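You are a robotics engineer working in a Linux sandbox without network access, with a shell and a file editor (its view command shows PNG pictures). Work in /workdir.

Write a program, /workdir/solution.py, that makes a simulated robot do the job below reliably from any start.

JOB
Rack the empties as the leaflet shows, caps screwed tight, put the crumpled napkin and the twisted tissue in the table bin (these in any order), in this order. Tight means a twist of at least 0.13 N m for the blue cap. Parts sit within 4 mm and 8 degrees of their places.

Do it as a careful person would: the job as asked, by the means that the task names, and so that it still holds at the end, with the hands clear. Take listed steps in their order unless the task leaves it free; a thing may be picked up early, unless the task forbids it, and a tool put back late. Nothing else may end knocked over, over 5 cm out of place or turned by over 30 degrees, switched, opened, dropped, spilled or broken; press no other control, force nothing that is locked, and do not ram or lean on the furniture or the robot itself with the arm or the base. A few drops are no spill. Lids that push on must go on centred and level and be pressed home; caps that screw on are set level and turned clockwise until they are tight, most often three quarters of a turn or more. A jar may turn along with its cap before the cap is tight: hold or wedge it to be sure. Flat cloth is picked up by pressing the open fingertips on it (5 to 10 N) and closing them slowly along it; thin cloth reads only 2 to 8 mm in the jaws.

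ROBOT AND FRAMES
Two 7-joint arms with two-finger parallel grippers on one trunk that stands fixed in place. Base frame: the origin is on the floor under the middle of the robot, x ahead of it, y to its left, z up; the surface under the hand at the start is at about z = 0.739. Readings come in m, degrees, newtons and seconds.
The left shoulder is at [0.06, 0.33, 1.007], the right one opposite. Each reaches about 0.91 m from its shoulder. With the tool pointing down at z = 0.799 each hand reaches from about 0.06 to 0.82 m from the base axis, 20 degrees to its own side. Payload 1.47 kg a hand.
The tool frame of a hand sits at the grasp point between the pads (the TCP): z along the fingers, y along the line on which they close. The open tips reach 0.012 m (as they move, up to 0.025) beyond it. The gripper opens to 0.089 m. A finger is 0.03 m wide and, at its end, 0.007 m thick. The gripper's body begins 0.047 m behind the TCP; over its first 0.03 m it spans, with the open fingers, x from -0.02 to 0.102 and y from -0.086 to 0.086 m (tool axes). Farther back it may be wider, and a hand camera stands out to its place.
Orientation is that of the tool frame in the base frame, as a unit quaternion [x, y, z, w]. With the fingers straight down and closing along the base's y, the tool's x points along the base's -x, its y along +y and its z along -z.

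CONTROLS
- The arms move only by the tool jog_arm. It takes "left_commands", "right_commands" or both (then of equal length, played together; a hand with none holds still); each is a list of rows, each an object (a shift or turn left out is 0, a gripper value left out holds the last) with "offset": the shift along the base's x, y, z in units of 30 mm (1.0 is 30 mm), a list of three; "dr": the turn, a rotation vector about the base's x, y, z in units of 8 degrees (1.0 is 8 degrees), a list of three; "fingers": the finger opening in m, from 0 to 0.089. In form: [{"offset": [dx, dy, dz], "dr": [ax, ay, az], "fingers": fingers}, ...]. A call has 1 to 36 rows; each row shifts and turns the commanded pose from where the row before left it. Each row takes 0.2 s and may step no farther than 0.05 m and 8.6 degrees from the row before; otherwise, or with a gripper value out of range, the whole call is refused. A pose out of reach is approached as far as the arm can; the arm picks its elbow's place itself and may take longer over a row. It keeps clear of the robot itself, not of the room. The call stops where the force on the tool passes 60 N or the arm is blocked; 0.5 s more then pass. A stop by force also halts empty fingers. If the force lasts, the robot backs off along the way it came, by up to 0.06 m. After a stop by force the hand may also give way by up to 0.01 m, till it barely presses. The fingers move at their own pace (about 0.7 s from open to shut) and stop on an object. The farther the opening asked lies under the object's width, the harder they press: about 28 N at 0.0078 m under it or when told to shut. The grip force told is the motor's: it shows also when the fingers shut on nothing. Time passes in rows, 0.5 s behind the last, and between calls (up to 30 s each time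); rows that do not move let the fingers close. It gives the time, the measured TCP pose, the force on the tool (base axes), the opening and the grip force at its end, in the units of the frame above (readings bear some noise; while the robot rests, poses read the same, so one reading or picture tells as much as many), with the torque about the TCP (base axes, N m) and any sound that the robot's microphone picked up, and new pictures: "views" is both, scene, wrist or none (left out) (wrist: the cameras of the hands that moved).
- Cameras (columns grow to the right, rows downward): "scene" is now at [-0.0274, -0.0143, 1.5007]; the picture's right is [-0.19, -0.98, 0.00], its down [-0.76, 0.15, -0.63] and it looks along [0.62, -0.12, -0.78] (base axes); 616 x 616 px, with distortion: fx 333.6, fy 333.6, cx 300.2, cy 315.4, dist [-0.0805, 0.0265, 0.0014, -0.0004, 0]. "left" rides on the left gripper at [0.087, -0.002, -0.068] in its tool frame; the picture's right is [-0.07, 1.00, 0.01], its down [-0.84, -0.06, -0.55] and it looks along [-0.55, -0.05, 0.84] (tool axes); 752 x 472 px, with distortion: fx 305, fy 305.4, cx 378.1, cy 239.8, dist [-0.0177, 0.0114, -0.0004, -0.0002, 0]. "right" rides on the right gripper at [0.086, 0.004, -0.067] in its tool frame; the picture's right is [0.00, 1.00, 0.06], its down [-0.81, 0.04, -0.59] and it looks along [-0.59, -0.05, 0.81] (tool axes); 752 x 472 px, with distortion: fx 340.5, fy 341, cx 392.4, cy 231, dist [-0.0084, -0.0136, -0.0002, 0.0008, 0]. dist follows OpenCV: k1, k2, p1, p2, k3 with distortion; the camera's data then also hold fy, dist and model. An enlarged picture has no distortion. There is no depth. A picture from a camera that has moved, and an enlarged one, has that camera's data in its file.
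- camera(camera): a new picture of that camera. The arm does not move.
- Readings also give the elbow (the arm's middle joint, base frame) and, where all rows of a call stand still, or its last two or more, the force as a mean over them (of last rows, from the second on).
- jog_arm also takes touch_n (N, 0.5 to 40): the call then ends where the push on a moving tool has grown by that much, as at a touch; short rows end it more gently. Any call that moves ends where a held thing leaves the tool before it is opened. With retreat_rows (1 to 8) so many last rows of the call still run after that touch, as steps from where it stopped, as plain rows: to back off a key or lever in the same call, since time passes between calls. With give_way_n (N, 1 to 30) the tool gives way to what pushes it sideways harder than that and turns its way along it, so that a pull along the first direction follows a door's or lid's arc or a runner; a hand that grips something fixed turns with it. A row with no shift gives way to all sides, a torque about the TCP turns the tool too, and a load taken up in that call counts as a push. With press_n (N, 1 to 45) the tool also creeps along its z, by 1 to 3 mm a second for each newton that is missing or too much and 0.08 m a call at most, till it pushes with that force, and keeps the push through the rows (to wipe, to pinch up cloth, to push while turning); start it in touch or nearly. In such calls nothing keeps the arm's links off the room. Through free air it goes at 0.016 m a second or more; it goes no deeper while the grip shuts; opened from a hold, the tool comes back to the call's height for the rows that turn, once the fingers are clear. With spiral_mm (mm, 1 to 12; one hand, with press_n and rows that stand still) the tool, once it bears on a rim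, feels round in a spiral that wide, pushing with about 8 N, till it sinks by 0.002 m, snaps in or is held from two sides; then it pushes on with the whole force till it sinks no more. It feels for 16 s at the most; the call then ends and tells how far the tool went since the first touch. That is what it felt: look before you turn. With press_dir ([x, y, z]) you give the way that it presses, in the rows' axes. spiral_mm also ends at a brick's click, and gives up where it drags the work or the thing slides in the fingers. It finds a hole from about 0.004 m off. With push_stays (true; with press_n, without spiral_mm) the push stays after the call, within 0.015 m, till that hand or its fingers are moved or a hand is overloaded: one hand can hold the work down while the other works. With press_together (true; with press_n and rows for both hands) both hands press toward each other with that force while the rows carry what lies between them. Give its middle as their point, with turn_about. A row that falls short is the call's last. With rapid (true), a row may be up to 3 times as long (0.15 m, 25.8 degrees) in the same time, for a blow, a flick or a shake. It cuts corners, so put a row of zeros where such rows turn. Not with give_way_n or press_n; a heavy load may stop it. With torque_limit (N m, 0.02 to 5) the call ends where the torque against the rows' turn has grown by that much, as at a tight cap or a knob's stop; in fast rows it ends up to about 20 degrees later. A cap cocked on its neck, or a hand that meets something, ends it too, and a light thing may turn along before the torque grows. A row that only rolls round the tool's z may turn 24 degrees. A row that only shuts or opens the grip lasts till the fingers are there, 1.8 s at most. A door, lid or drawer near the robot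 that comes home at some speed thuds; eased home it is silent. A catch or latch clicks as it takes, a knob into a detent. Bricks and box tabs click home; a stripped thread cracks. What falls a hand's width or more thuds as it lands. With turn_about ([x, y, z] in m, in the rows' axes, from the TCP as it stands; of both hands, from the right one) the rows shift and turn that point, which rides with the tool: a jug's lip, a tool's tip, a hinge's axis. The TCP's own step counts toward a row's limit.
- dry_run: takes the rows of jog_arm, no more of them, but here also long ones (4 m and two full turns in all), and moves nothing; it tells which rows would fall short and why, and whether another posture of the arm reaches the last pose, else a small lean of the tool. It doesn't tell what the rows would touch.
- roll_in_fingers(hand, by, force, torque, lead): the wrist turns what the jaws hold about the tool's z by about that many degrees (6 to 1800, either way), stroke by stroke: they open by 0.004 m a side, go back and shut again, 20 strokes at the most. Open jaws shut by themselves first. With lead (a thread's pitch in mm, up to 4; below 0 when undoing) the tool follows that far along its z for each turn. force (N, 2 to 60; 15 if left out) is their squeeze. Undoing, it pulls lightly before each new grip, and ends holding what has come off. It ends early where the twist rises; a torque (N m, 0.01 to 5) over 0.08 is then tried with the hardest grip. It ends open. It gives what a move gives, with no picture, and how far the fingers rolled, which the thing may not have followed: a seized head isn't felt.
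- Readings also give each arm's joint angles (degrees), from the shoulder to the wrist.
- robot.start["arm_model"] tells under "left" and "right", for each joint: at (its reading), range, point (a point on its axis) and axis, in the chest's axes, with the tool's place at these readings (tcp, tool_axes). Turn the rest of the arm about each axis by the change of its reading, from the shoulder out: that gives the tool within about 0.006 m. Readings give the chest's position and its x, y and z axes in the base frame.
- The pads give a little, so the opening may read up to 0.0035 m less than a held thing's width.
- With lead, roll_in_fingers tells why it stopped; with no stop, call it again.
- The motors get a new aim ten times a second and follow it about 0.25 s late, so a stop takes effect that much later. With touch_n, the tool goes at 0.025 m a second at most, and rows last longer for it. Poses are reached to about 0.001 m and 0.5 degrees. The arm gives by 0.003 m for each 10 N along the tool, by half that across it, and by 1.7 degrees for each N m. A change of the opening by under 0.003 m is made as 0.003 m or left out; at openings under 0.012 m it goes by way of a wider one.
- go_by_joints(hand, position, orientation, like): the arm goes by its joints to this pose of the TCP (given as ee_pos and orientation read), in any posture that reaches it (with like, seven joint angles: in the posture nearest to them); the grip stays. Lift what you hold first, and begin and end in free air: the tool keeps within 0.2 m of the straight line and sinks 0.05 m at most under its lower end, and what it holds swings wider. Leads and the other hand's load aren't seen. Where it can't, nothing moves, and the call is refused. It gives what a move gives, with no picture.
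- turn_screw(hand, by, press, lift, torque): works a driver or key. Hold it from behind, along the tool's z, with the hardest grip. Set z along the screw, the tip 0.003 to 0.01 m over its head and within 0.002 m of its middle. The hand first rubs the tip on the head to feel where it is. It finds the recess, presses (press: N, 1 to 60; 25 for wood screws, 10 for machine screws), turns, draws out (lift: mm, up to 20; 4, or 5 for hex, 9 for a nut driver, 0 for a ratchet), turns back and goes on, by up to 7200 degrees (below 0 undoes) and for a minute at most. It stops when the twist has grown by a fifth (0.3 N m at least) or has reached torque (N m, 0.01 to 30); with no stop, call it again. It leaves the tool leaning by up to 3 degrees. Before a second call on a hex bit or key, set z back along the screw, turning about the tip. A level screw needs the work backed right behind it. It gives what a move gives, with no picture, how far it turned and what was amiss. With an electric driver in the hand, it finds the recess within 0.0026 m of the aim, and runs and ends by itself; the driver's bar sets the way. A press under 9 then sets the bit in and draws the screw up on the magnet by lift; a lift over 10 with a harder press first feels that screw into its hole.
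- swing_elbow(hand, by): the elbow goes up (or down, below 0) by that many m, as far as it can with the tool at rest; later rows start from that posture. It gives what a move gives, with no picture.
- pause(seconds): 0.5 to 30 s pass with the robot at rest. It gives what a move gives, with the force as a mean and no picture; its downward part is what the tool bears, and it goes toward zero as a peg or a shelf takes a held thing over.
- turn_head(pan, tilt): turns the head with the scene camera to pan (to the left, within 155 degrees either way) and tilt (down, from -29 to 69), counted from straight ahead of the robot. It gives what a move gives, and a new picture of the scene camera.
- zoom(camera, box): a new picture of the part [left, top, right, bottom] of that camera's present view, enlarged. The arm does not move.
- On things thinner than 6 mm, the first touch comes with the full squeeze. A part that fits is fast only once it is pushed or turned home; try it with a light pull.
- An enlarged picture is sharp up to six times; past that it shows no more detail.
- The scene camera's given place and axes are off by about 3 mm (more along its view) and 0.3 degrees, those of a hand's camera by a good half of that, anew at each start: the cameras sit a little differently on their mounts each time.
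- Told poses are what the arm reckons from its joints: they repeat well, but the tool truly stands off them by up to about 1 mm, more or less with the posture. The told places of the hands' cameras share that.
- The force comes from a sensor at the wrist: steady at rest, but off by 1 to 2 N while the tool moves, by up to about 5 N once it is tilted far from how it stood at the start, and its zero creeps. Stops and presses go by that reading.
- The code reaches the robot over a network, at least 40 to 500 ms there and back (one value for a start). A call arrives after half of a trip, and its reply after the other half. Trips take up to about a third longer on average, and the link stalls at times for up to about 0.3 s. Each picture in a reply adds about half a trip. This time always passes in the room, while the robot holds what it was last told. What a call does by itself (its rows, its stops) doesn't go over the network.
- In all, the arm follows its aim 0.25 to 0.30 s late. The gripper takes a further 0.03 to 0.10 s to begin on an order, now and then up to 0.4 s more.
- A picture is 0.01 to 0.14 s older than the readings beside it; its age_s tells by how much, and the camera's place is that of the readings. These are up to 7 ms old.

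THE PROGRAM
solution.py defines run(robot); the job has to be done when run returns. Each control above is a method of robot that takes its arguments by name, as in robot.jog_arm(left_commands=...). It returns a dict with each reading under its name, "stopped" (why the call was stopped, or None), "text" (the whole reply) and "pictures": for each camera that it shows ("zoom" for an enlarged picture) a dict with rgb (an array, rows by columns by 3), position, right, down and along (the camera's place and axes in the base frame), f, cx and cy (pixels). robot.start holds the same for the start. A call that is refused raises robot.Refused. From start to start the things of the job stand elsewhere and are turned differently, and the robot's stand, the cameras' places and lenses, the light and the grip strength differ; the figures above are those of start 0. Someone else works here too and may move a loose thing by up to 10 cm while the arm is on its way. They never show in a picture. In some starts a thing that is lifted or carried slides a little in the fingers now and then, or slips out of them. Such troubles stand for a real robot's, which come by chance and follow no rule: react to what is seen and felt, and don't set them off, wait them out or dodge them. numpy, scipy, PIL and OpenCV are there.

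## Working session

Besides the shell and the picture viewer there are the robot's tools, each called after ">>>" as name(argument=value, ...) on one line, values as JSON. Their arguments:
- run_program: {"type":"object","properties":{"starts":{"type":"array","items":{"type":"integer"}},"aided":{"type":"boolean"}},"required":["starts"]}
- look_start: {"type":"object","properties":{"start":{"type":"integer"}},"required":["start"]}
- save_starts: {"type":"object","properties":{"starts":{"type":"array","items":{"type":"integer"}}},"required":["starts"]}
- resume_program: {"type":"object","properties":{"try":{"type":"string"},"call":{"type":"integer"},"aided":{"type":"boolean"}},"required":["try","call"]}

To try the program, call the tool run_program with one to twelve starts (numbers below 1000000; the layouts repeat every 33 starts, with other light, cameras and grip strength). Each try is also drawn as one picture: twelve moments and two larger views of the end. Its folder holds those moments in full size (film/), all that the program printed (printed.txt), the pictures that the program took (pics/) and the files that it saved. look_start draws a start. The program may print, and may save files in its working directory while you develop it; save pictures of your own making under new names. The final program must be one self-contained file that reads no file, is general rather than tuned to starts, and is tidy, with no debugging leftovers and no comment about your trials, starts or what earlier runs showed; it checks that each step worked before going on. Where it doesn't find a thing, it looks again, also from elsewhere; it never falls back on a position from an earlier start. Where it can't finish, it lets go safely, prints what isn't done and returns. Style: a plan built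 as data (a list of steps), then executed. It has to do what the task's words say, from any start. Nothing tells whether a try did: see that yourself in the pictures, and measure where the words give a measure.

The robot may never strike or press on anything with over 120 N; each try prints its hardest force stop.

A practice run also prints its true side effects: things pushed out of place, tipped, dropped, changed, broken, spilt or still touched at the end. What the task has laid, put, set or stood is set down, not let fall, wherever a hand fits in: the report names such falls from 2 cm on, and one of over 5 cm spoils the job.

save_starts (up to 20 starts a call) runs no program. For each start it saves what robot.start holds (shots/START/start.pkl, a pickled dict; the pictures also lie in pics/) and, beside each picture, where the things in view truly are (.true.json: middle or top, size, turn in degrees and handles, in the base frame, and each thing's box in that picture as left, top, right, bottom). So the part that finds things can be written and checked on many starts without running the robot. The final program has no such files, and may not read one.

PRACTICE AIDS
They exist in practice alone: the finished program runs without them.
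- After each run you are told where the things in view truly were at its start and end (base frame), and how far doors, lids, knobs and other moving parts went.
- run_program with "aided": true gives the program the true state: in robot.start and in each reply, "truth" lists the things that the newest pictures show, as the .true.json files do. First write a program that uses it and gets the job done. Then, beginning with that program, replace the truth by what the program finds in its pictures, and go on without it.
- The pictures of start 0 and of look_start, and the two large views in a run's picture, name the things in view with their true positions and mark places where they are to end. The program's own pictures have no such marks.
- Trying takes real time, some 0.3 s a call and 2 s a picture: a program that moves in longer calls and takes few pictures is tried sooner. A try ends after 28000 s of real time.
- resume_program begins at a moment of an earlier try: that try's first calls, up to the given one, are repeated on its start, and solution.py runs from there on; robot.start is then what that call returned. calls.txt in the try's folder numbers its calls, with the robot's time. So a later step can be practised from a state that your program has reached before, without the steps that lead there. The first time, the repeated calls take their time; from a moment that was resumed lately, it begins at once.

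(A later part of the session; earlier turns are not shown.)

```bash
cd /workdir && cat src/20_view.py src/25_find.py src/27_stock.py
```

```text
# ---------------------------------------------------------------------------------------------
# Pictures
# ---------------------------------------------------------------------------------------------

@dataclass
class Camera:
    """What has been learnt about a camera: how it sits on its mount, and how it renders colours."""
    doubt: np.ndarray       # how far the told place may be off, in metres and radians
    mount: np.ndarray = field(default_factory=lambda: np.zeros(6))
    wood: np.ndarray = None
    white: np.ndarray = field(default_factory=lambda: np.zeros(2))


class View:
    """A picture together with its camera's place and lens."""

    def __init__(self, camera, picture, robot_parts=()):
        self.camera = camera
        self.log = np.log(cv2.GaussianBlur(picture["rgb"].astype(np.float32), (0, 0), 0.7) + 6.0)
        self.told = (np.array(picture["position"], float),
                     np.array([picture[k] for k in ("right", "down", "along")], float))
        self.focal = np.array([picture["f"], picture.get("fy", picture["f"])], float)
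        self.centre = np.array([picture["cx"], picture["cy"]], float)
        self.dist = np.array(picture.get("dist", np.zeros(5)), float)
        self.size = np.array(self.log.shape[1::-1])
        self.robot_parts = robot_parts
        self.colours = None
        self.cover([])

    @property
    def origin(self):
        return self.told[0] + self.camera.mount[:3] @ self.told[1]

    @property
    def axes(self):
        return cv2.Rodrigues(self.camera.mount[3:])[0] @ self.told[1]

    @property
    def tint(self):
        """How red and how blue each pixel is against its green, whatever its brightness."""
        return self.log[..., ::2] - self.log[..., 1:2]

    def project(self, points):
        """Pixels of points; what lies behind or far beside the camera lands outside the picture."""
        p = (points - self.origin) @ self.axes.T
        xy = p[..., :2] / np.maximum(p[..., 2:], 1e-3)
        xy /= np.maximum(np.abs(xy).max(-1, keepdims=True) / 20, 1)
        if self.dist.any():
            k1, k2, p1, p2, k3 = self.dist
            x, y = np.moveaxis(np.clip(xy, -1.6, 1.6), -1, 0)
            r2 = np.minimum(x * x + y * y, 2.4)
            xy = xy * (1 + r2 * (k1 + r2 * (k2 + r2 * k3)))[..., None] + np.stack(
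                [2 * p1 * x * y + p2 * (r2 + 2 * x * x), p1 * (r2 + 2 * y * y) + 2 * p2 * x * y], axis=-1)
        return xy * self.focal + self.centre

    def sharpness(self, point):
        """Pixels per metre at a point."""
        return self.focal[0] / max((point - self.origin) @ self.axes[2], 0.03)

    def cover(self, bodies):
        """From now on, leave out the pixels that show the robot or one of these bodies."""
        self.hidden = np.zeros(self.log.shape[:2], np.uint8)
        for points in [*self.robot_parts, *(body.skin() for body in bodies)]:
            points = points[(points - self.origin) @ self.axes[2] > 0.005]
            if len(points) > 2:
                cv2.fillConvexPoly(self.hidden, cv2.convexHull(np.round(self.project(points)).astype(np.int32)), 1)
        self.hidden = cv2.dilate(self.hidden, np.ones((5, 5), np.uint8))
        self.hidden[[0, 1, -2, -1]] = self.hidden[:, [0, 1, -2, -1]] = 1

    def cover_before(self, body, bodies):
        """Cover those of the bodies that stand between the camera and this one."""
        rays = self.origin + np.linspace(0.2, 0.96, 48)[:, None, None] * (body.skin()[::3] - self.origin)
        self.cover([other for other in bodies if other is not body and other.distance(rays).min() < 0.003])

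    def cells(self, pixels):
        """The rows and columns of pixels, and which of them are not covered."""
        u, v = np.moveaxis(np.clip(pixels + 0.5, 0, self.size - 1).astype(int), -1, 0)
        return (v, u), self.hidden[v, u] == 0

    def box_round(self, points):
        """The box for zoom() that shows these points, in the picture's own proportions."""
        pixels = np.clip(self.project(points), 0, self.size)
        low, high = pixels.min(0), pixels.max(0)
        half = self.size / 2 * np.clip(np.max((high - low) / self.size), 1 / 6, 1.0)
        middle = np.clip((low + high) / 2, half, self.size - half)
        return [int(round(v)) for v in (*(middle - half), *(middle + half))]

    def colour(self, name):
        """How much each pixel has of a named colour, from 0 to 1."""
        if self.colours is None:
            off = self.tint - self.camera.wood
            wood = (np.abs(off).max(-1) < 0.1) & (self.hidden == 0)
            light = self.log[..., 1] - (np.median(self.log[..., 1][wood]) if wood.sum() > 500 else 4.0)
            blue = ramp((self.tint - self.camera.white) @ [-1, 1], 0.05, 0.35)
            grey = ramp(-off[..., 0], 0.15, 0.35)
            pale = ramp(light, 0.35, 0.8) * ramp(-off[..., 0], 0.1, 0.25) * (1 - blue)
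            glare = (light > 0.9) & (cv2.morphologyEx(light, cv2.MORPH_GRADIENT, np.ones((5, 5))) < 0.03)
            self.colours = {
                "blue": blue,
                "yellow": ramp(-off[..., 1], 0.35, 0.75),
                "amber": ramp(-off[..., 1], 0.05, 0.22) * ramp(light, 0.0, 0.2),
                "pale": pale,
                "crumpled": pale * ~ndimage.maximum_filter(glare, 13),
                "dark": ramp(-light, -0.5, 0.2) * grey,
                "other": ramp(-off[..., 0], 0.05, 0.16) * ramp(light, -0.15, 0.1),
            }
        return self.colours[name]

    def trace(self, body, reach):
        """A body's edges in this picture: pixels, normals, which can be seen, and how strong an edge of the
        right contrast there is at each whole pixel up to this reach to both sides."""
        points, directions, contrasts, facing = body.outline(self.origin)
        pixels = self.project(points)
        normals = unit(self.project(points + 1e-3 * directions) - pixels)[..., ::-1] * [1, -1]
        line = pixels[..., None, :] + np.arange(-reach - 2, reach + 3)[:, None] * normals[..., None, :]
        flat = line.reshape(-1, *line.shape[-2:]).astype(np.float32)
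        values = np.concatenate([cv2.remap(self.log, part, None, cv2.INTER_LINEAR, borderMode=cv2.BORDER_REPLICATE)
                                 for part in np.array_split(flat, len(flat) // 30000 + 1)]).reshape(*line.shape[:-1], 3)
        step = values[..., 3:-1, :] - values[..., 1:-3, :]
        ridge = values[..., 2:-2, :] - (values[..., 4:, :] + values[..., :-4, :]) / 2
        light = np.exp(values[..., 1] - values[..., 1].max(-1, keepdims=True))
        signed = contrasts[:, :1] * (light[..., 3:-1] - light[..., 1:-3]) + contrasts[:, 1:] * (step @ [-1, 0, 1])
        strength = np.where(contrasts.any(-1, keepdims=True), np.maximum(signed, 0),
                            np.sqrt(np.mean(step ** 2 + ridge ** 2, axis=-1)))
        return pixels, normals, facing & self.cells(pixels)[1], strength


def ramp(value, low, high):
    return np.clip((value - low) / (high - low), 0, 1)


def colour_share(views, colour, points):
    """The mean of a colour over the last axis of points, held down where little of them is seen."""
    total, seen = 0.0, 0.3 * points.shape[-2]
    for view in views:
        cells, shown = view.cells(view.project(points))
        total, seen = total + (view.colour(colour)[cells] * shown).sum(-1), seen + shown.sum(-1)
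    return total / seen


def edge_share(views, body, slack):
    """How much of a body's outline lies on edges, within a slack; and how much of it is seen at all."""
    total, seen = 0.0, 0.0
    for view in views:
        middle = body.outline(view.origin)[0].reshape(-1, 3).mean(0)
        *_, shown, strength = view.trace(body, int(slack * view.sharpness(middle) + 0.5))
        total, seen = total + (ramp(strength.max(-1), 0.04, 0.16) * shown).mean(-1), seen + shown.mean(-1)
    return total / (seen + 0.1), seen


def plainest(views, poses, slack):
    """The index of that one of a body's many poses for which its edges speak most."""
    share, seen = edge_share(views, poses, slack)
    return np.argmax((share - 0.3) * seen)


def snap(build, start, doubt, views, reaches):
    """Adjust figures, each within about its doubt, till the body built from them lies on the pictures' edges."""
    start, doubt = np.asarray(start, float), np.asarray(doubt, float)
    scaled = np.zeros(len(start))
    for reach in reaches:
        body, matches = build(start + scaled * doubt), []
        for view in views:
            span = int(reach * view.sharpness(body.skin().mean(0))) + 2
            pixels, normals, shown, strength = view.trace(body, span)
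            if shown.sum() < 5:
                continue
            peak = 1 + np.argmax((strength * np.exp(-(np.arange(-span, span + 1) / span) ** 2))[:, 1:-1], axis=1)
            before, at, after = (strength[np.arange(len(peak)), peak + k] for k in (-1, 0, 1))
            offset = peak - span + np.clip((after - before) / (2 * np.maximum(2 * at - before - after, 1e-6)), -1, 1)
            weight = shown * ramp(at, 0.03, 0.16) / (0.25 * span)
            matches.append((view, dot(pixels, normals) + offset, normals, weight))

        def misfit(figures):
            trial = build(start + figures * doubt)
            errors = [weight * (dot(view.project(trial.outline(view.origin)[0]), normals) - target)
                      for view, target, normals, weight in matches]
            errors = np.concatenate([np.zeros(0), *errors])
            return np.concatenate([0.5 * np.sign(errors) * np.sqrt(np.log1p(errors ** 2)), figures])

        scaled = least_squares(misfit, scaled, diff_step=None, xtol=1e-3, ftol=1e-4, max_nfev=12).x
    return build(start + scaled * doubt)


# ---------------------------------------------------------------------------------------------
# Finding things in pictures
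# ---------------------------------------------------------------------------------------------

FINE = (0.004, 0.002, 0.001)        # how far an edge is sought in the rounds of a fit


def best_run(values):
    """Start, end and sum of the stretch with the largest sum."""
    total = np.concatenate([[0.0], np.cumsum(values)])
    end = int(np.argmax(total - np.minimum.accumulate(total)))
    start = int(np.argmin(total[:end + 1]))
    return start, end, total[end] - total[start]


def wood_tint(view, points):
    """The table's tint, from points of which many lie on it."""
    cells, shown = view.cells(view.project(points))
    tints = view.tint[cells][shown]
    wood = np.median(tints[tints[:, 0] > np.median(tints[:, 0])], axis=0)
    return np.median(tints[np.abs(tints - wood).max(-1) < 0.15], axis=0)


def find_table(view, z):
    """The rectangle on level z that the table's colour fills best."""
    ahead = angle_of(view.axes[2])
    steps = np.arange(-1.0, 1.0, 0.01)
    middle = 0.7 * bearing(ahead) + z * UP

    def plan(yaw):
        return middle + steps[:, None, None] * bearing(yaw) + steps[None, :, None] * bearing(yaw + 90)

    wood = wood_tint(view, plan(ahead)[75:110, 60:140])
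    gain = (np.abs(view.tint - wood).max(axis=-1) < 0.3 * wood[0]) - 0.3
    best = None
    for yaw in ahead + np.arange(-40.0, 40.0, 0.5):
        where, shown = view.cells(view.project(plan(yaw)))
        cells = gain[where] * shown
        rows = (75, 120)
        for _ in range(3):
            *cols, _ = best_run(cells[rows[0]:rows[1]].sum(0))
            *rows, total = best_run(cells[:, cols[0]:cols[1]].sum(1))
        if best is None or total > best[0]:
            best = total, yaw, (np.array([rows, cols]) - 100.5) * 0.01
    _, yaw, ends = best
    ends[1, 0] = max(ends[1, 0], ends[1, 1] - Table.WIDTH)
    centre = middle + ends[0].mean() * bearing(yaw) + ends[1].mean() * bearing(yaw + 90)
    return Table(centre, yaw, (ends[:, 1] - ends[:, 0]) / 2)


def find_fixture(views, shape, places, yaws, scales):
    """The pale fixture that best matches the pictures, fitted to their edges, and how well it does."""
    pale, rest = shape(np.zeros(3), 0.0).patches()
    inside = shape(np.zeros(3), np.median(yaws)).point(pale.mean(0))
    places = places[np.argsort(-colour_share(views, "pale", places[:, None] + inside))[:1500]]
    found = []
    for scale in scales:
        poses = shape(np.repeat(places, len(yaws), axis=0), np.tile(yaws, len(places)), scale)
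        best = np.argmax(colour_share(views, "pale", poses.point(pale))
                         - colour_share(views, "pale", poses.point(rest)))
        fit = snap(lambda f: shape(f[:3], *f[3:]), [*poses.place[best], poses.yaw[best], scale],
                   [0.02, 0.02, 0.005, 5, 0.04], views, (0.025, 0.015, 0.008, 0.004))
        found.append((edge_share(views, fit, 0.004)[0], fit))
    return max(found, key=lambda pair: pair[0])[::-1]


def align_cameras(views, caddy, doubt, reaches):
    """Fit the caddy and the cameras' mounts together, and return the caddy."""
    cameras = list({id(view.camera): view.camera for view in views}.values())

    def build(figures):
        for camera, mount in zip(cameras, figures[5:].reshape(-1, 6)):
            camera.mount = mount
        return Caddy(figures[:3], *figures[3:5])

    return snap(build, np.concatenate([caddy.place, [caddy.yaw, caddy.scale], *(c.mount for c in cameras)]),
                np.concatenate([doubt, *(c.doubt for c in cameras)]), views, reaches)


def disc(radius):
    """The middle of a level disc, and six points round it."""
    return np.vstack([np.zeros(3), radius * bearing(np.arange(0.0, 360.0, 60.0))])


def likeness(views, thing):
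    """How well the colours of a thing, in one pose or many, agree with the pictures."""
    def share(height, points, colour):
        return colour_share(views, colour, thing.at(height * thing.scale[0])[..., None, :] + points)

    shares = [share(height, disc(radius), colour) for height, radius, colour in thing.kind.patches]
    height, _, colour = thing.kind.patches[0]
    around = share(height, disc(thing.profile[1].max() + 0.012)[1:], colour)
    return np.maximum(shares[0] - 0.6 * around, 0) * np.mean(np.add(shares, 0.3), axis=0)


def shifted(thing, figures):
    """A thing moved by x and y and turned on the table, by one set of these figures or many."""
    axis = Rotation.from_rotvec(figures[..., 2:3] * UP, degrees=True).apply(thing.axis)
    return replace(thing, foot=thing.middle + figures[..., :3] * [1, 1, 0] - axis * thing.height / 2, axis=axis)


def refit(views, thing, reaches):
    """The thing moved along the table, and turned if it lies, till it meets the pictures' edges."""
    grows = 0.05 if thing.kind.name == "bin" and len(views) > 1 else 1e-6
    return snap(lambda figures: replace(shifted(thing, figures), scale=thing.scale + figures[3:]),
                np.zeros(5), [0.01, 0.01, 6.0, grows, grows], views, reaches)


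def find_near(views, thing, spread):
    """A thing where its edges are best seen within this spread of where it was, and how well they are."""
    steps = np.arange(-spread, spread + 0.001, 0.002)
    turns = range(-90, 90, 10) if thing.kind.name == "cap" else (-4, 0, 4, 176, 180, 184)
    moves = np.array(list(product(steps, steps, turns if thing.toppled else [0])))
    best = moves[plainest(views, shifted(thing, moves), 0.001)]
    thing = refit(views, shifted(thing, best), FINE[1:])
    return thing, edge_share(views, thing, 0.0005)[0]


def find_thing(views, kind, scale, places, lying=False):
    """The pose at one of these places of the table in which a thing best matches the pictures, and how well."""
    thing = Thing(kind, places, UP, scale)
    first, radius, colour = kind.patches[0]
    rise = kind.rest[0] * scale[1] if lying else first * scale[0]
    share = colour_share(views, colour, places[:, None] + rise * UP + disc(radius / 2)[[0, 1, 3, 5]])
    places = places[np.argsort(-share)[:250 if lying else 4000]]
    if lying:
        thing = thing.laid_down(np.repeat(places, 72, axis=0), np.tile(np.arange(0.0, 360.0, 5.0), len(places)))
    else:
        thing.foot, thing.axis = places, np.tile(UP, (len(places), 1))
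    colours = likeness(views, thing)
    keep = np.argsort(-colours)[:1200 if lying else 600]
    thing.foot, thing.axis = thing.foot[keep], thing.axis[keep]
    slack = 0.006 if kind.name == "bin" else 0.003
    best = np.argmax(np.sqrt(colours[keep]) * edge_share(views, thing, slack)[0])
    thing = refit(views, replace(thing, foot=thing.foot[best], axis=thing.axis[best]), (2 * slack, slack, 0.002))
    return thing, match(views, thing)


def match(views, thing):
    return float(np.sqrt(likeness(views, thing)) * edge_share(views, thing, 0.0015)[0])


def find_paper(views, plan, step):
    """The largest lump on this grid of table points that could be a wad of paper, or None."""
    white = colour_share(views, "crumpled", plan[..., None, :] + 0.012 * UP) > 0.55
    lumps, count = ndimage.label(ndimage.binary_opening(white), np.ones((3, 3)))
    rim = np.ones_like(white)
    rim[1:-1, 1:-1] = False
    paper, largest = None, 0.0004
    for label in set(range(1, count + 1)) - set(lumps[rim]):
        spots = plan[lumps == label]
        area = len(spots) * step ** 2
        axis = np.linalg.svd(spots - spots.mean(0), full_matrices=False)[2][0]
        frame = np.array([axis, np.cross(UP, axis)])
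        low, high = np.percentile((spots - spots.mean(0)) @ frame.T, [1, 99], axis=0)
        length, width = high - low + step
        if largest < area < 0.004 and length < 0.13 and width < 0.065:
            foot = spots.mean(0) + (low[0] - step / 2) * axis + PAPER_MIDDLE * UP
            paper, largest = Thing(KINDS["paper"], foot, axis, np.array([length, np.clip(width / 2, .014, .022)])), area
    return paper


def find_close(view, thing, spread):
    """A thing as one picture from close by shows it, within this spread of where it should be; or None."""
    if thing.kind.name == "paper":
        spine = thing.at(np.linspace(0.3, 0.7, 9)[:, None] * thing.height)
        return thing if colour_share([view], "other", spine) > 0.5 else None
    found, share = find_near([view], thing, spread)
    return found if share > (0.38 if thing.toppled else 0.48) else None


def is_mouth_up(view, cap):
    """Whether a cap shows a bright rim round a darker inside."""
    spokes = cap.radius(0) * bearing(ALL_ROUND)
    rim, inside = (view.log[..., 1][view.cells(view.project(cap.at(cap.height) + np.multiply.outer(parts, spokes)))[0]]
                   for parts in ((0.85, 0.93), (0.6, 0.7)))
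    return np.percentile(rim.max(0) - inside.mean(0), 30) > 0.18


def follow_caddy(views, caddy, reaches):
    """The caddy moved along the table till it meets the pictures' edges, and how well the part that is seen does."""
    caddy = snap(lambda f: Caddy(caddy.place + [f[0], f[1], 0], caddy.yaw + f[2], caddy.scale),
                 np.zeros(3), [0.01, 0.01, 3.0], views, reaches)
    share, seen = edge_share(views, caddy, 0.0015)
    return caddy, share + 0.05 / (seen + 0.1)


def find_load(view, load, place, axes):
    """A load as it has swung, and perhaps slid, between the pads."""
    ways = np.array([np.cross([0, 1, 0], UP @ axes), [0, 1, 0], -UP @ axes])     # out, across and down
    pads = np.array([0, 0, 0.012])

    def build(figures):
        turn = Rotation.from_rotvec(figures[..., 3:] @ ways[:2], degrees=True)
        foot = pads + turn.apply(load.foot - pads) + figures[..., :3] @ ways
        return carried(replace(load, foot=foot, axis=turn.apply(load.axis)), place, axes)

    slides = np.array(list(product(np.arange(-8, 9, 2) / 1000, [0], np.arange(-9, 40, 3) / 1000, [0], range(-15, 16, 3))))
    slides = slides[slides[:, 2] < -(load.at(load.height) - 2 * pads) @ ways[2]]
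    stayed = snap(build, np.zeros(5), [0.0004, 0.0003, 0.001, 1.0, 1.0], [view], FINE)
    slid = snap(build, slides[plainest([view], build(slides), 0.001)], [0.002, 0.0003, 0.002, 1.0, 2.0], [view], FINE)
    gain = edge_share([view], slid, 0.0007)[0] - edge_share([view], stayed, 0.0007)[0]
    return as_load(slid if gain > 0.12 else stayed, place, axes)


# ---------------------------------------------------------------------------------------------
# Taking stock of the table
# ---------------------------------------------------------------------------------------------

SURE, LIKELY = 0.50, 0.30       # how well a thing matches the pictures


def locate_fixtures(world, wholes, views):
    """Bring caddy and leaflet up to date. The first sight of them also teaches each camera's colours."""
    table, share = world.table, 0.0
    for view in wholes:
        view.camera.wood = wood_tint(view, table.grid(0.02))
    if world.caddy:
        for view in views:
            view.cover([body for body in world.bodies() if isinstance(body, Thing)])
        caddy, share = follow_caddy(views, world.caddy, (0.008, *FINE))
    if share < 0.6:
        for view in views:
            view.cover([])
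        caddy, _ = find_fixture(wholes, Caddy, table.grid(0.01).reshape(-1, 3), table.yaw + np.arange(-75, 76, 7.5), [1])
        if world.caddy:
            caddy = Caddy(np.array([*caddy.place[:2], world.level]), caddy.yaw, world.caddy.scale)
        else:
            caddy = align_cameras(views, caddy, [0.02, 0.02, 0.01, 8, 0.06], (0.012, 0.006, 0.003, 0.002))
        caddy, share = follow_caddy(views, caddy, (0.008, *FINE))
    if share < 0.35:
        raise Setback("the caddy is not to be seen")
    world.caddy, table.centre[2] = caddy, caddy.place[2]
    if world.leaflet is None:
        for view in wholes:
            cells, _ = view.cells(view.project(caddy.point(caddy.patches()[0])))
            view.camera.white = np.median(view.tint[cells], axis=0)
        for view in wholes + views:
            view.colours = None
            view.cover([caddy])
        world.leaflet, _ = find_fixture(wholes, Leaflet, table.grid(0.015).reshape(-1, 3),
                                        table.yaw + np.arange(-30, 31, 5), [0.94, 1.0, 1.06])


def search(views, world, name):
    """The best match for a thing anywhere in reach that no known body accounts for, or None."""
    for view in views:
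        view.cover(world.bodies())
    if name == "paper":
        return find_paper(views, world.table.grid(0.003)[4:-4, 4:-4], 0.003)
    places = world.table.grid(0.004)[3:-3, 3:-3].reshape(-1, 3)
    places = places[np.min([np.linalg.norm((places - at)[:, :2], axis=1) for at in SHOULDER.values()], axis=0) < 0.96]
    kind, scale = KINDS[name], np.full(2, 1.0 if name == "bin" else world.caddy.scale)
    found = [find_thing(views, kind, scale, places)]
    if name != "bin" and (name == "bottle" or found[0][1] < SURE or world.done):
        found.append(find_thing(views, kind, scale, places, lying=True))
    thing, share = max(found, key=lambda pair: pair[1] + 0.05 * pair[0].upright)
    return thing if share > LIKELY else None


def follow(views, world, thing):
    """A known thing where it is now, or None if it is gone. What can't be seen is taken to have stayed."""
    spot, others = np.array([*thing.middle[:2], world.level]), [body for body in world.bodies() if body is not thing]
    if thing.kind.name == "paper":
        for view in views:
            view.cover(others)
        steps = np.arange(-0.07, 0.07, 0.002)[:, None]
        found = find_paper(views, spot + steps[:, None] * [1, 0, 0] + steps * [0, 1, 0], 0.002)
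    else:
        for view in views:
            view.cover_before(thing, others)
        resting = thing.laid_down(spot, angle_of(thing.axis)) if thing.toppled else thing.set_down(spot)
        found, share = find_near(views, resting, 0.008)
        found = found if share > 0.5 and match(views, found) > LIKELY else None
    seen = sum(view.cells(view.project(thing.skin()))[1].mean() for view in views)
    return found or (thing if seen < 0.7 else None)


def take_stock(world, views):
    """Bring the bin and the loose things up to date, the plainest to see first."""
    world.bin = world.bin and follow(views, world, world.bin)
    world.loose = list(filter(None, [follow(views, world, thing) for thing in world.loose]))
    world.bin = world.bin or search(views, world, "bin")
    for name in ("cup", "can", "bottle", "paper", "cap", "glass"):
        while world.missing()[name] and (thing := search(views, world, name)):
            world.loose.append(thing)
```

```bash
cd /workdir && cat src/30_plan.py
```

```text
# ---------------------------------------------------------------------------------------------
# Choosing grasps and routes
# ---------------------------------------------------------------------------------------------

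FAR = 0.03          # clearances beyond this do not matter
TALLEST = 0.21      # nothing that may have been moved stands higher than this
TIGHT = 0.0015      # the least clearance for a slow, straight approach
TIPPING = (57, -31)     # the tilts between which a cap is tipped by a quarter turn
SPARE = 0.0015      # kept in hand while planning, so that a plan holds when things sit a little differently


@dataclass(eq=False)
class Limb:
    """A stretch of the arm that is at rest."""
    start: np.ndarray
    end: np.ndarray
    radius: float

    def skin(self):
        ball = self.radius * unit(np.array([d for d in product((-1, 0, 1), repeat=3) if any(d)]))
        return np.vstack([self.start + ball, self.end + ball])

    def distance(self, points):
        run = self.end - self.start
        nearest = self.start + np.clip((points - self.start) @ run / (run @ run), 0, 1)[..., None] * run
        return np.linalg.norm(points - nearest, axis=-1) - self.radius


def nearest_body(points, bodies, far=FAR):
    """The least distance from these bodies over the last axis of points."""
    least = np.full(points.shape[:-1], far)
    for body in bodies:
        skin = body.skin()
        near = np.all((points > skin.min(0) - far) & (points < skin.max(0) + far), axis=-1)
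        least[near] = np.minimum(least[near], body.distance(points[near]))
    return least.min(-1)


def lookout(table, side):
    """Where a hand waits: high above the table, its camera on its own half of it."""
    away = table.point(-0.2, 0.45 if side == "left" else -0.45) - SHOULDER[side]
    yaw = angle_of(away)
    x, y, _ = SHOULDER[side] + 0.35 * bearing(yaw)
    return np.array([x, y, 1.30, yaw, 27 + np.degrees(np.arctan2(np.hypot(*away[:2]) - 0.35, 0.68))])


class Space:
    """The room that one arm moves in while the other waits."""

    def __init__(self, world, side, without=None, spare=0.0):
        self.side, self.table, self.spare = side, world.table, spare
        other = SIDES[side == "left"]
        waiting = lookout(world.table, other)
        *_, elbow, wrist = posture(other, waiting)
        self.bodies = [body for body in world.bodies() if body is not without]
        self.bodies += [Limb(elbow, wrist, 0.07), Limb(wrist, waiting[:3], 0.11)]

    def clearance(self, poses, opening, load=None, between_fingers=None):
        """How clear hand, forearm and load keep in each pose; -1 where the arm does not reach it."""
        slack, _, elbow, wrist = posture(self.side, poses)
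        able = slack > 3 * self.spare - 0.010
        fingers, rest = (to_base(poses[able], cloud) for cloud in hand_points(round(opening * 1000)))
        forearm = elbow[able][:, None] + np.linspace(0.3, 1, 6)[:, None] * (wrist - elbow)[able][:, None]
        if load:
            fingers = np.concatenate([fingers, to_base(poses[able], load.skin())], axis=1)
        hand, floor = np.concatenate([fingers, rest], axis=1), self.table.centre[2]
        clear = np.full(len(poses), -1.0)
        clear[able] = np.min([
            nearest_body(hand, self.bodies),
            nearest_body(rest, [between_fingers] if between_fingers else []) + 0.004,
            nearest_body(forearm, self.bodies, 0.1) - 0.07,
            np.minimum(self.table.distance(hand).min(-1), self.table.distance(forearm).min(-1) - 0.07),
            np.minimum(rest[..., 2].min(-1) - 0.004, fingers[..., 2].min(-1) + 0.015) - floor], axis=0)
        return clear - self.spare

    def column_clearance(self, poses, opening, rise, between_fingers=None):
        """The least clearance on the way straight down to each pose from this far above."""
        column = poses[:, None] + np.linspace(0, rise, 4)[:, None] * [0, 0, 1, 0, 0]
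        able = posture(self.side, column)[0].min(-1) > 4 * self.spare - 0.006
        clear = np.full(len(poses), -1.0)
        clear[able] = self.clearance(column[able].reshape(-1, 5), opening, None, between_fingers).reshape(-1, 4).min(-1)
        return clear

    def windings(self, poses):
        """These poses with their yaw counted in each way that the last joint might allow, clockwise."""
        poses = np.vstack([poses + [0, 0, 0, turn, 0] for turn in (-360, 0, 360)])
        poses = poses[np.abs(poses[:, 3] - angle_of(poses[:, :3] - SHOULDER[self.side])) < 200]
        return poses[np.argsort(-poses[:, 3], kind="stable")]

    def best_pose(self, poses, opening, rise, between_fingers=None):
        """The pose that is best come down on from this far above, and its merit."""
        poses = self.windings(poses)
        clear = self.column_clearance(poses, opening, rise, between_fingers)
        merit = np.interp(clear, [TIGHT, 0.007, 0.018], [-6, -2, 0]) - (posture(self.side, poses)[1] / 140) ** 2
        best = np.argmax(np.where(clear >= TIGHT, merit, -np.inf))
        return (poses[best], merit[best]) if clear[best] >= TIGHT else (None, -np.inf)

    def viewpoints(self, target, span):
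        """Clear poses from which the hand's camera looks at a point from this far."""
        yaw, tilt = (grid.ravel() for grid in np.meshgrid(ALL_ROUND, (0.0, 15.0, 30.0, 45.0, 60.0)))
        sight = np.array([0.087, 0.0, -0.068]) + span * np.array([-0.45, 0.0, 0.89])
        poses = self.windings(np.column_stack([target - tool_axes(yaw, tilt) @ sight, yaw, tilt]))
        return poses[(self.clearance(poses, WIDE_OPEN) >= FAR) & (posture(self.side, poses)[0] > 0)]

    def waypoints(self, start, goal, laden):
        """Poses that a route may turn at: above its ends, nearer to the shoulder and round about it."""
        shoulder, nodes = SHOULDER[self.side], [] if laden else [lookout(self.table, self.side)]
        tilts = {start[4], goal[4]} | (set() if laden else {20.0})
        for end in (start, goal):
            ahead, span = float(angle_of(end[:3] - shoulder)), gap(end, shoulder)
            places = [(0, min(span, most)) for most in (span, 0.60, 0.52, 0.42)] + [(-14, span), (14, span)]
            for (swing, reach), yaw, tilt, height in product(places, {start[3], goal[3], ahead}, tilts,
                                                             (0, 0.12, 0.19, 0.25, 0.32, 0.40)):
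                x, y, _ = shoulder + reach * bearing(ahead + swing)
                nodes.append([x, y, max(end[2], self.table.centre[2] + height), yaw, tilt])
        return np.unique(np.round(nodes, 4), axis=0)

    def route(self, start, goal, opening, load=None):
        """The corners of a clear way between two poses, as high and with as wide a berth as can be had; or None."""
        ends = np.array([start, goal])
        at_ends = self.clearance(ends, opening, load)

        def snag(berth, a, b):
            poses = between(a, b, 0.012, 6.0)
            away = np.linalg.norm((poses[:, None] - ends) * [1, 1, 1, 0.001, 0.001], axis=-1)
            needed = np.where(away < 0.1, at_ends - 0.002 + 0.12 * away, berth).min(-1, initial=berth)
            for first in range(min(len(poses), 3)):
                lacking = needed[first::3] - self.clearance(poses[first::3], opening, load)
                if lacking.max() > 0:
                    return poses[first::3][np.argmax(lacking)]
            return None

        if at_ends[1] < 0:
            return None
        nodes = self.waypoints(start, goal, bool(load))
        clear = self.clearance(nodes, opening, load)
        for berth in (0.028, 0.015, 0.006):
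            free = np.vstack([ends, nodes[clear > berth]])
            lowest = to_base(free, load.skin() if load else np.array([fingertip(opening) * UP]))[..., 2].min(-1)
            way = best_way(free, np.maximum(self.table.centre[2] + TALLEST - lowest, 0), partial(snag, berth))
            if way is not None:
                return way
        return None


def best_way(nodes, depths, snag):
    """The corners of a short way from the first node to the second that shuns going across at some depth.

    Legs are tried as they come up: snag tells where one is blocked. Legs that pass near a snag are tried last.
    """
    legs = (nodes[:, None] - nodes) * [1, 1, 1, 0.002, 0.002]
    across = np.linalg.norm(legs * [1, 1, 0, 1, 1], axis=-1)
    cost = 0.05 + np.linalg.norm(legs, axis=-1) + 12 * across * (depths[:, None] + depths)
    passed = set()
    for _ in range(400):
        before, path = dijkstra(cost, indices=1, return_predecessors=True)[1], [0]
        if before[0] < 0:
            break
        while path[-1] != 1:
            path.append(before[path[-1]])
        for leg in zip(path, path[1:]):
            if leg not in passed and (pose := snag(*nodes[list(leg)])) is not None:
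                cost[leg] = cost[leg[::-1]] = np.inf
                sights = unit((nodes - pose) * [1, 1, 1, 0.0003, 0.001])
                cost += 0.3 * (sights @ sights.T < -0.9)
                break
            passed.add(leg)
        else:
            return nodes[path[1:]]
    return None


def pose_with(load, foot, yaws, tilt=None):
    """The poses that bring a load's foot to a point, one for each yaw; the load upright unless a tilt is given."""
    yaws = np.atleast_1d(yaws)
    if tilt is None:
        tilt = np.degrees(np.arctan2(load.axis[0], -load.axis[2]))
    return np.column_stack([foot - tool_axes(yaws, tilt) @ load.foot, yaws, np.full(len(yaws), tilt)])


@dataclass
class Grasp:
    """A way to hold a thing: where it then is in the tool frame, and the poses that take it so."""
    tilt: float         # the tool's tilt at which the thing stands upright
    load: Thing
    poses: np.ndarray
    width: float
    rise: float         # from this far above, the fingers are clear of the thing
    merit: float

    @property
    def opening(self):
        return min(self.width + (0.026 if self.load.kind.name == "paper" else 0.018), WIDE_OPEN)

    @property
    def release(self):
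        """The opening at which the thing is let go."""
        return self.width + (0.004 if self.load.kind.name == "paper" else 0.010)


def grasp_of(thing, tilt):
    """The grasp in which a thing stands upright, or a paper lies level, when the tool has this tilt."""
    t = np.radians(tilt)
    up = np.array([np.sin(t), 0, -np.cos(t)])
    merit = -(tilt / 30) ** 2 * (1 if tilt > 0 else 3)
    width = 2 * thing.profile[1].max()
    if thing.kind.name == "paper":
        foot = np.array([0, 0, fingertip(PAPER_PINCH)]) - (0.002 + 0.016 * abs(np.sin(t))) * up
        load = Thing(thing.kind, foot, up, np.array([2 * PAPER_MIDDLE, thing.height / 2]))
        yaws = angle_of(thing.axis) + np.array([0, 180])
        return Grasp(tilt, load, pose_with(load, thing.middle - PAPER_MIDDLE * UP, yaws), width, 0.065, merit)
    if thing.upright:
        x = -0.012 * np.sin(t)
        level = max(thing.height - thing.kind.bite, 0.0025 + (0.016 - abs(x)) * abs(np.sin(t)))
        width = 2 * thing.radius(np.linspace(level, thing.height)).max()
        load = replace(thing, foot=np.array([x, 0, fingertip(width)]) - level * up, axis=up)
        return Grasp(tilt, load, pose_with(load, thing.foot, ALL_ROUND), width, thing.height - level + 0.035, merit)
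    grip = np.array([0, 0, fingertip(width) - (0.004 if thing.kind.name == "cap" else 0.014)])
    load = replace(thing, foot=grip - 0.58 * thing.height * up, axis=up)
    yaw, lean = (angle_of(thing.axis), tilt - 90) if tilt > 0 else (angle_of(thing.axis) + 180, tilt + 90)
    return Grasp(tilt, load, pose_with(load, thing.foot, yaw, lean), width, 0.08, -((abs(tilt) - 55) / 30) ** 2)


def picks(world, thing):
    """Each way to take a thing: the space, the grasp, the pose and their merit."""
    tilts = (-75, -65, -55, -45, -33, 45, 57, 65, 75) if thing.toppled else (0, 8, 16, 24, 32, 40, 48, 56, -10, -20, -30)
    spaces = [Space(world, side, thing, SPARE) for side in SIDES]
    for tilt, space in product(tilts, spaces):
        grasp = grasp_of(thing, float(tilt))
        pose, merit = space.best_pose(grasp.poses, grasp.opening, grasp.rise, thing)
        if pose is not None:
            yield space, grasp, pose, grasp.merit + merit


@dataclass
class Stand:
    """A landing: the thing is to stand upright on a point, come down on from some way above."""
    foot: np.ndarray
    rise: float = 0.05
    gently = 0.006      # the last stretch, where a touch is expected

    def pose(self, space, grasp):
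        """The best pose to let go in, and its merit."""
        stood = replace(grasp.load, foot=self.foot, axis=UP)
        return space.best_pose(pose_with(grasp.load, self.foot, ALL_ROUND), grasp.release,
                               max(self.rise, grasp.rise - 0.015), stood)


class Neck(Stand):
    """A landing on a bottle's neck, from where the hand can turn clockwise as far as may be."""
    gently = CAP_SEATED + 0.005

    def stroke(self, space, grasp):
        """The poses of the longest turn round the neck."""
        poses = space.windings(pose_with(grasp.load, self.foot, ALL_ROUND))
        free = (space.column_clearance(poses, grasp.opening, self.rise) > 0.008) & (posture(space.side, poses)[0] > 0.01)
        first, last, _ = best_run(np.where(free, 1.0, -100.0))
        return poses[first:last]

    def pose(self, space, grasp):
        poses = self.stroke(space, grasp)
        return (poses[0], -20 / len(poses)) if len(poses) > 4 else (None, -np.inf)


@dataclass
class Drop:
    """A landing inside the bin, as far down as the hand fits with room to spare."""
    foot: np.ndarray
    height: float
    rise: float = 0.10

    def pose(self, space, grasp):
        for depth in (0.030, 0.020, 0.010, 0.0):
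            poses = np.array([[*(self.foot + (self.height - depth) * UP), yaw, tilt]
                              for yaw in ALL_ROUND[::2] for tilt in (0, 15, 30, 45)])
            poses[:, :3] -= 0.015 * tool_axes(poses[:, 3], poses[:, 4])[..., 2] * [1, 1, 0]
            pose, merit = space.best_pose(poses, grasp.release, self.rise)
            if merit > -2:
                return pose, merit / 3 + 100 * (depth - 0.03)
        return None, -np.inf


def landing_of(world, step):
    if step.thing == "paper":
        return Drop(world.bin.foot, world.bin.height)
    return Neck(world.racked(step).foot, 0.04) if step.thing == "cap" else Stand(world.racked(step).foot, 0.06)


@dataclass
class Transfer:
    """How one hand takes a thing and brings it to a landing."""
    side: str
    thing: Thing
    grasp: Grasp
    pick: np.ndarray
    landing: object


def best_transfer(world, things, landing):
    """The best way to bring one of these things to a landing, or None."""
    found, best = [], -np.inf
    for thing in things:
        for space, grasp, pick, taking in picks(world, thing):
            place, leaving = landing.pose(space, grasp) if taking > best - 1.5 else (None, 0)
            if place is not None:
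                best = max(best, taking + leaving)
                found.append((taking + leaving, space, place, Transfer(space.side, thing, grasp, pick, landing)))
    for _, space, place, transfer in sorted(found, key=lambda entry: -entry[0])[:4]:
        grasp = transfer.grasp
        if space.route(raised(transfer.pick, grasp.rise), raised(place, landing.rise), grasp.width, grasp.load) is not None:
            return transfer
    return None


def free_spots(world, origin, goal, without=None):
    """Points of the table with room round them, those on the way from an origin to a goal first."""
    spots = world.table.grid(0.025)[3:-3, 3:-3].reshape(-1, 3)
    others = [body for body in world.bodies() if body is not without]
    room = nearest_body(spots[:, None] + np.array([0.01, 0.03, 0.12])[:, None] * UP, others, 0.11)
    reach = np.sort([np.linalg.norm((spots - shoulder)[:, :2], axis=1) for shoulder in SHOULDER.values()], axis=0)
    detour = np.linalg.norm(spots - origin, axis=1) + np.linalg.norm(spots - goal, axis=1)
    merit = np.where((room > 0.05) & (reach[0] < 0.66) & (reach[0] > 0.36),
                     10 * room - 0.5 * detour - 2 * np.maximum(reach[1] - 0.66, 0), -np.inf)
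    for _ in range(12):
        spot = spots[np.argmax(merit)]
        if np.isfinite(merit.max()):
            yield spot
        merit[np.linalg.norm(spots - spot, axis=1) < 0.06] = -np.inf


def relay(world, thing, onward=None):
    """A way to set a thing down on a free spot; if a landing is given, one from which it can go on to that."""
    for spot in free_spots(world, thing.middle, onward.foot if onward else thing.middle, thing if onward else None):
        stood = thing.set_down(spot)
        after = replace(world, loose=[stood if other is thing else other for other in world.loose])
        transfer = best_transfer(world, [thing], Stand(spot))
        if transfer and (onward is None or best_transfer(after, [stood], onward)):
            return transfer
    return None


def tipping_pose(cap, yaw, tilt, offset, height):
    """The pose that has a cap's middle this high above its spot, held at the fingers' very ends and this far off centre."""
    pivot = np.array([offset, 0, fingertip(2 * cap.radius(0)) - 0.002])
    return np.array([*(cap.at(height) - tool_axes(yaw, tilt) @ pivot), yaw, tilt])


def room_to_tip(world, side, grasp, origin):
    """A free spot where a hand can set down a cap and then tip it by quarter turns, and the yaw to do that at."""
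    space = Space(world, side, spare=SPARE)
    for spot in free_spots(world, origin, origin):
        cap = grasp.load.set_down(spot)
        yaws = angle_of(spot - SHOULDER[side]) + np.arange(-130.0, 131.0, 10.0)
        sweeps = [[tipping_pose(cap, yaw, tilt, -0.005, 0.012) for tilt in np.linspace(*TIPPING, 5)] for yaw in yaws]
        fit = space.column_clearance(np.vstack(sweeps), grasp.opening, 0.05).reshape(len(yaws), -1).min(1) > 0
        ease = np.where(fit, posture(side, np.array(sweeps))[0].min(1), -1)
        if fit.any() and Stand(spot).pose(space, grasp)[0] is not None:
            return spot, yaws[np.argmax(ease)]
    raise Setback("there is no room to turn the cap over")


def next_transfer(world, name, landing):
    """What to move next so that a thing of this name gets to its landing: the thing, or what hems it in."""
    things = [thing for thing in world.loose if thing.kind.name == name]
    transfer = best_transfer(world, [thing for thing in things if not thing.toppled], landing)
    for thing in things:
        transfer = transfer or (any(picks(world, thing)) and relay(world, thing, landing))
    for thing in things if not transfer else ():
        def hindrance(other):
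            rest = replace(world, loose=[loose for loose in world.loose if loose is not other])
            return not any(picks(rest, thing)), gap(other.middle, thing.middle)

        neighbours = [other for other in world.loose if other is not thing and gap(other.middle, thing.middle) < 0.16]
        for other in sorted(neighbours, key=hindrance):
            transfer = transfer or relay(world, other)
    return transfer or None
```

```bash
cd /workdir && cat src/40_arms.py
```

```text
# ---------------------------------------------------------------------------------------------
# The arms
# ---------------------------------------------------------------------------------------------

class Link:
    """The robot and its latest readings."""

    def __init__(self, robot):
        self.robot = robot
        self.readings = dict(robot.start)

    def call(self, control, **arguments):
        try:
            reply = getattr(self.robot, control)(**arguments)
        except self.robot.Refused as refusal:
            raise Setback(f"{control} was refused: {refusal}") from refusal
        self.readings.update(reply)
        return reply


class Arm:
    def __init__(self, link, side):
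        self.link = link
        self.side = side
        self.grasp = None       # how it holds what it holds
        self.way_out = None     # while it is down among things: the opening that frees it, and the height to rise to

    def read(self, name):
        return np.array(self.link.readings[f"{self.side}_{name}"])

    @property
    def frame(self):
        return self.read("ee_pos"), Rotation.from_quat(self.read("orientation")).as_matrix()

    @property
    def opening(self):
        return float(self.read("grip_width"))

    @property
    def load(self):
        return self.grasp and self.grasp.load

    @property
    def held(self):
        """The load as it is placed in the room."""
        return carried(self.load, *self.frame)

    @property
    def holds(self):
        return self.read("finger_force") > 0.45

    @property
    def pose(self):
        """The measured pose, its yaw counted on from the last joint so that it never wraps."""
        place, axes = self.frame
        roll = self.read("joint angles")[6] * (1 if self.side == "left" else -1)
        guess = angle_of(place - SHOULDER[self.side]) + roll
        yaw = guess + wrap(angle_of(axes[:, 1]) + 90.0 - guess)
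        return np.array([*place, yaw, np.degrees(np.arctan2(axes[2, 0], axes[:, 0] @ bearing(yaw)))])

    def parts(self, camera):
        """Points that outline each part of the arm that this camera may have in view."""
        place, axes = self.frame
        hand = [place + corners_of(part) @ axes.T for part in hand_parts(self.opening)]
        if camera == self.side:
            return hand[:4]
        shoulder = SHOULDER[self.side]
        joints = [shoulder - 0.27 * UP, shoulder, self.read("elbow"), place - 0.27 * axes[:, 2]]
        return hand + [Limb(a, b, 0.085).skin() for a, b in zip(joints, joints[1:])]

    def jog(self, rows, **options):
        """Play rows; returns why they were stopped, if they were."""
        for first in range(0, len(rows), 36):
            reply = self.link.call("jog_arm", **{f"{self.side}_commands": rows[first:first + 36]}, **options)
            if reply["stopped"]:
                return reply["stopped"]
        return None

    def move(self, goal, step=0.03, **options):
        """Go straight to a pose."""
        here, axes, rows = self.pose, self.frame[1], []
        for pose in between(here, goal, step, 7.0):
            following = tool_axes(*pose[3:])
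            spin = Rotation.from_matrix(following @ axes.T).as_rotvec(degrees=True)
            spin /= max(np.linalg.norm(spin) / 8.4, 1.0)
            rows.append({"offset": ((pose[:3] - here[:3]) / 0.03).tolist(), "dr": (spin / 8.0).tolist()})
            here, axes = pose, following
        return self.jog(rows, **options)

    def is_at(self, pose, within):
        """Whether it is within this distance of a pose; a degree counts as two millimetres."""
        return np.linalg.norm((self.pose - pose) * [1, 1, 1, 0.001, 0.002]) < within

    def reach(self, pose, within=0.0008):
        """Go straight to a pose through free air, and make sure of being there."""
        for _ in range(3):
            if self.is_at(pose, within):
                return
            stopped = self.move(pose)
            if stopped and not ("left the tool" in stopped and self.holds):
                raise Setback(stopped)
        if not self.is_at(pose, within + 0.002):
            raise Setback(f"the {self.side} arm fell short of its aim")

    def travel(self, corners):
        """Follow a route, keeping the elbow up as the route has it."""
        for corner in corners:
            for pose in between(self.pose, corner, 0.18, 70.0):
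                self.reach(pose, 0.008)
                if np.linalg.norm(self.read("elbow") - posture(self.side, self.pose)[2]) > 0.05:
                    self.link.call("swing_elbow", hand=self.side, by=0.2)

    def feel_down(self, pose, force, step):
        """Go down to a pose till the tool touches; returns how far above the pose it stopped."""
        self.move(pose, step, touch_n=force)
        return self.pose[2] - pose[2]

    def twist(self, centre, angle, press, torque):
        """Turn clockwise round an upright axis while pressing down; returns how far, and whether it met the torque."""
        before, count = self.pose, int(np.ceil(angle / 5.0))
        stopped = self.jog([{"dr": [0.0, 0.0, -float(angle) / count / 8.0]}] * count, torque_limit=torque,
                           turn_about=((centre - before[:3]) * [1, 1, 0]).tolist(), press_n=press, press_dir=[0, 0, -1])
        if stopped and "torque" not in stopped:
            raise Setback(stopped)
        return before[3] - self.pose[3], bool(stopped)

    def grip(self, opening):
        if abs(opening - self.opening) > 0.001:
            self.jog([{"fingers": float(opening)}])

    def pinch(self, width, kind):
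        """Close on a thing, each time a little farther, till it is held just firmly enough."""
        squeeze = kind.squeeze
        for _ in range(4):
            self.grip(width - squeeze)
            if self.read("finger_force") >= kind.force:
                return
            squeeze += np.clip((1.3 * kind.force - self.read("finger_force")) / 3000, 0.0007, 0.002)
            self.grip(self.opening + 0.004)
        raise Setback(f"the fingers missed the {kind.name}")

    def let_go(self):
        self.grip(self.grasp.release)
        self.grasp = None

    def back_out(self):
        """Rise straight up from among the things."""
        if self.way_out:
            opening, height = self.way_out
            if not self.grasp:
                self.grip(max(opening, self.opening))
            self.reach(raised(self.pose, max(height - self.pose[2], 0)), 0.004)
            self.way_out = None
```

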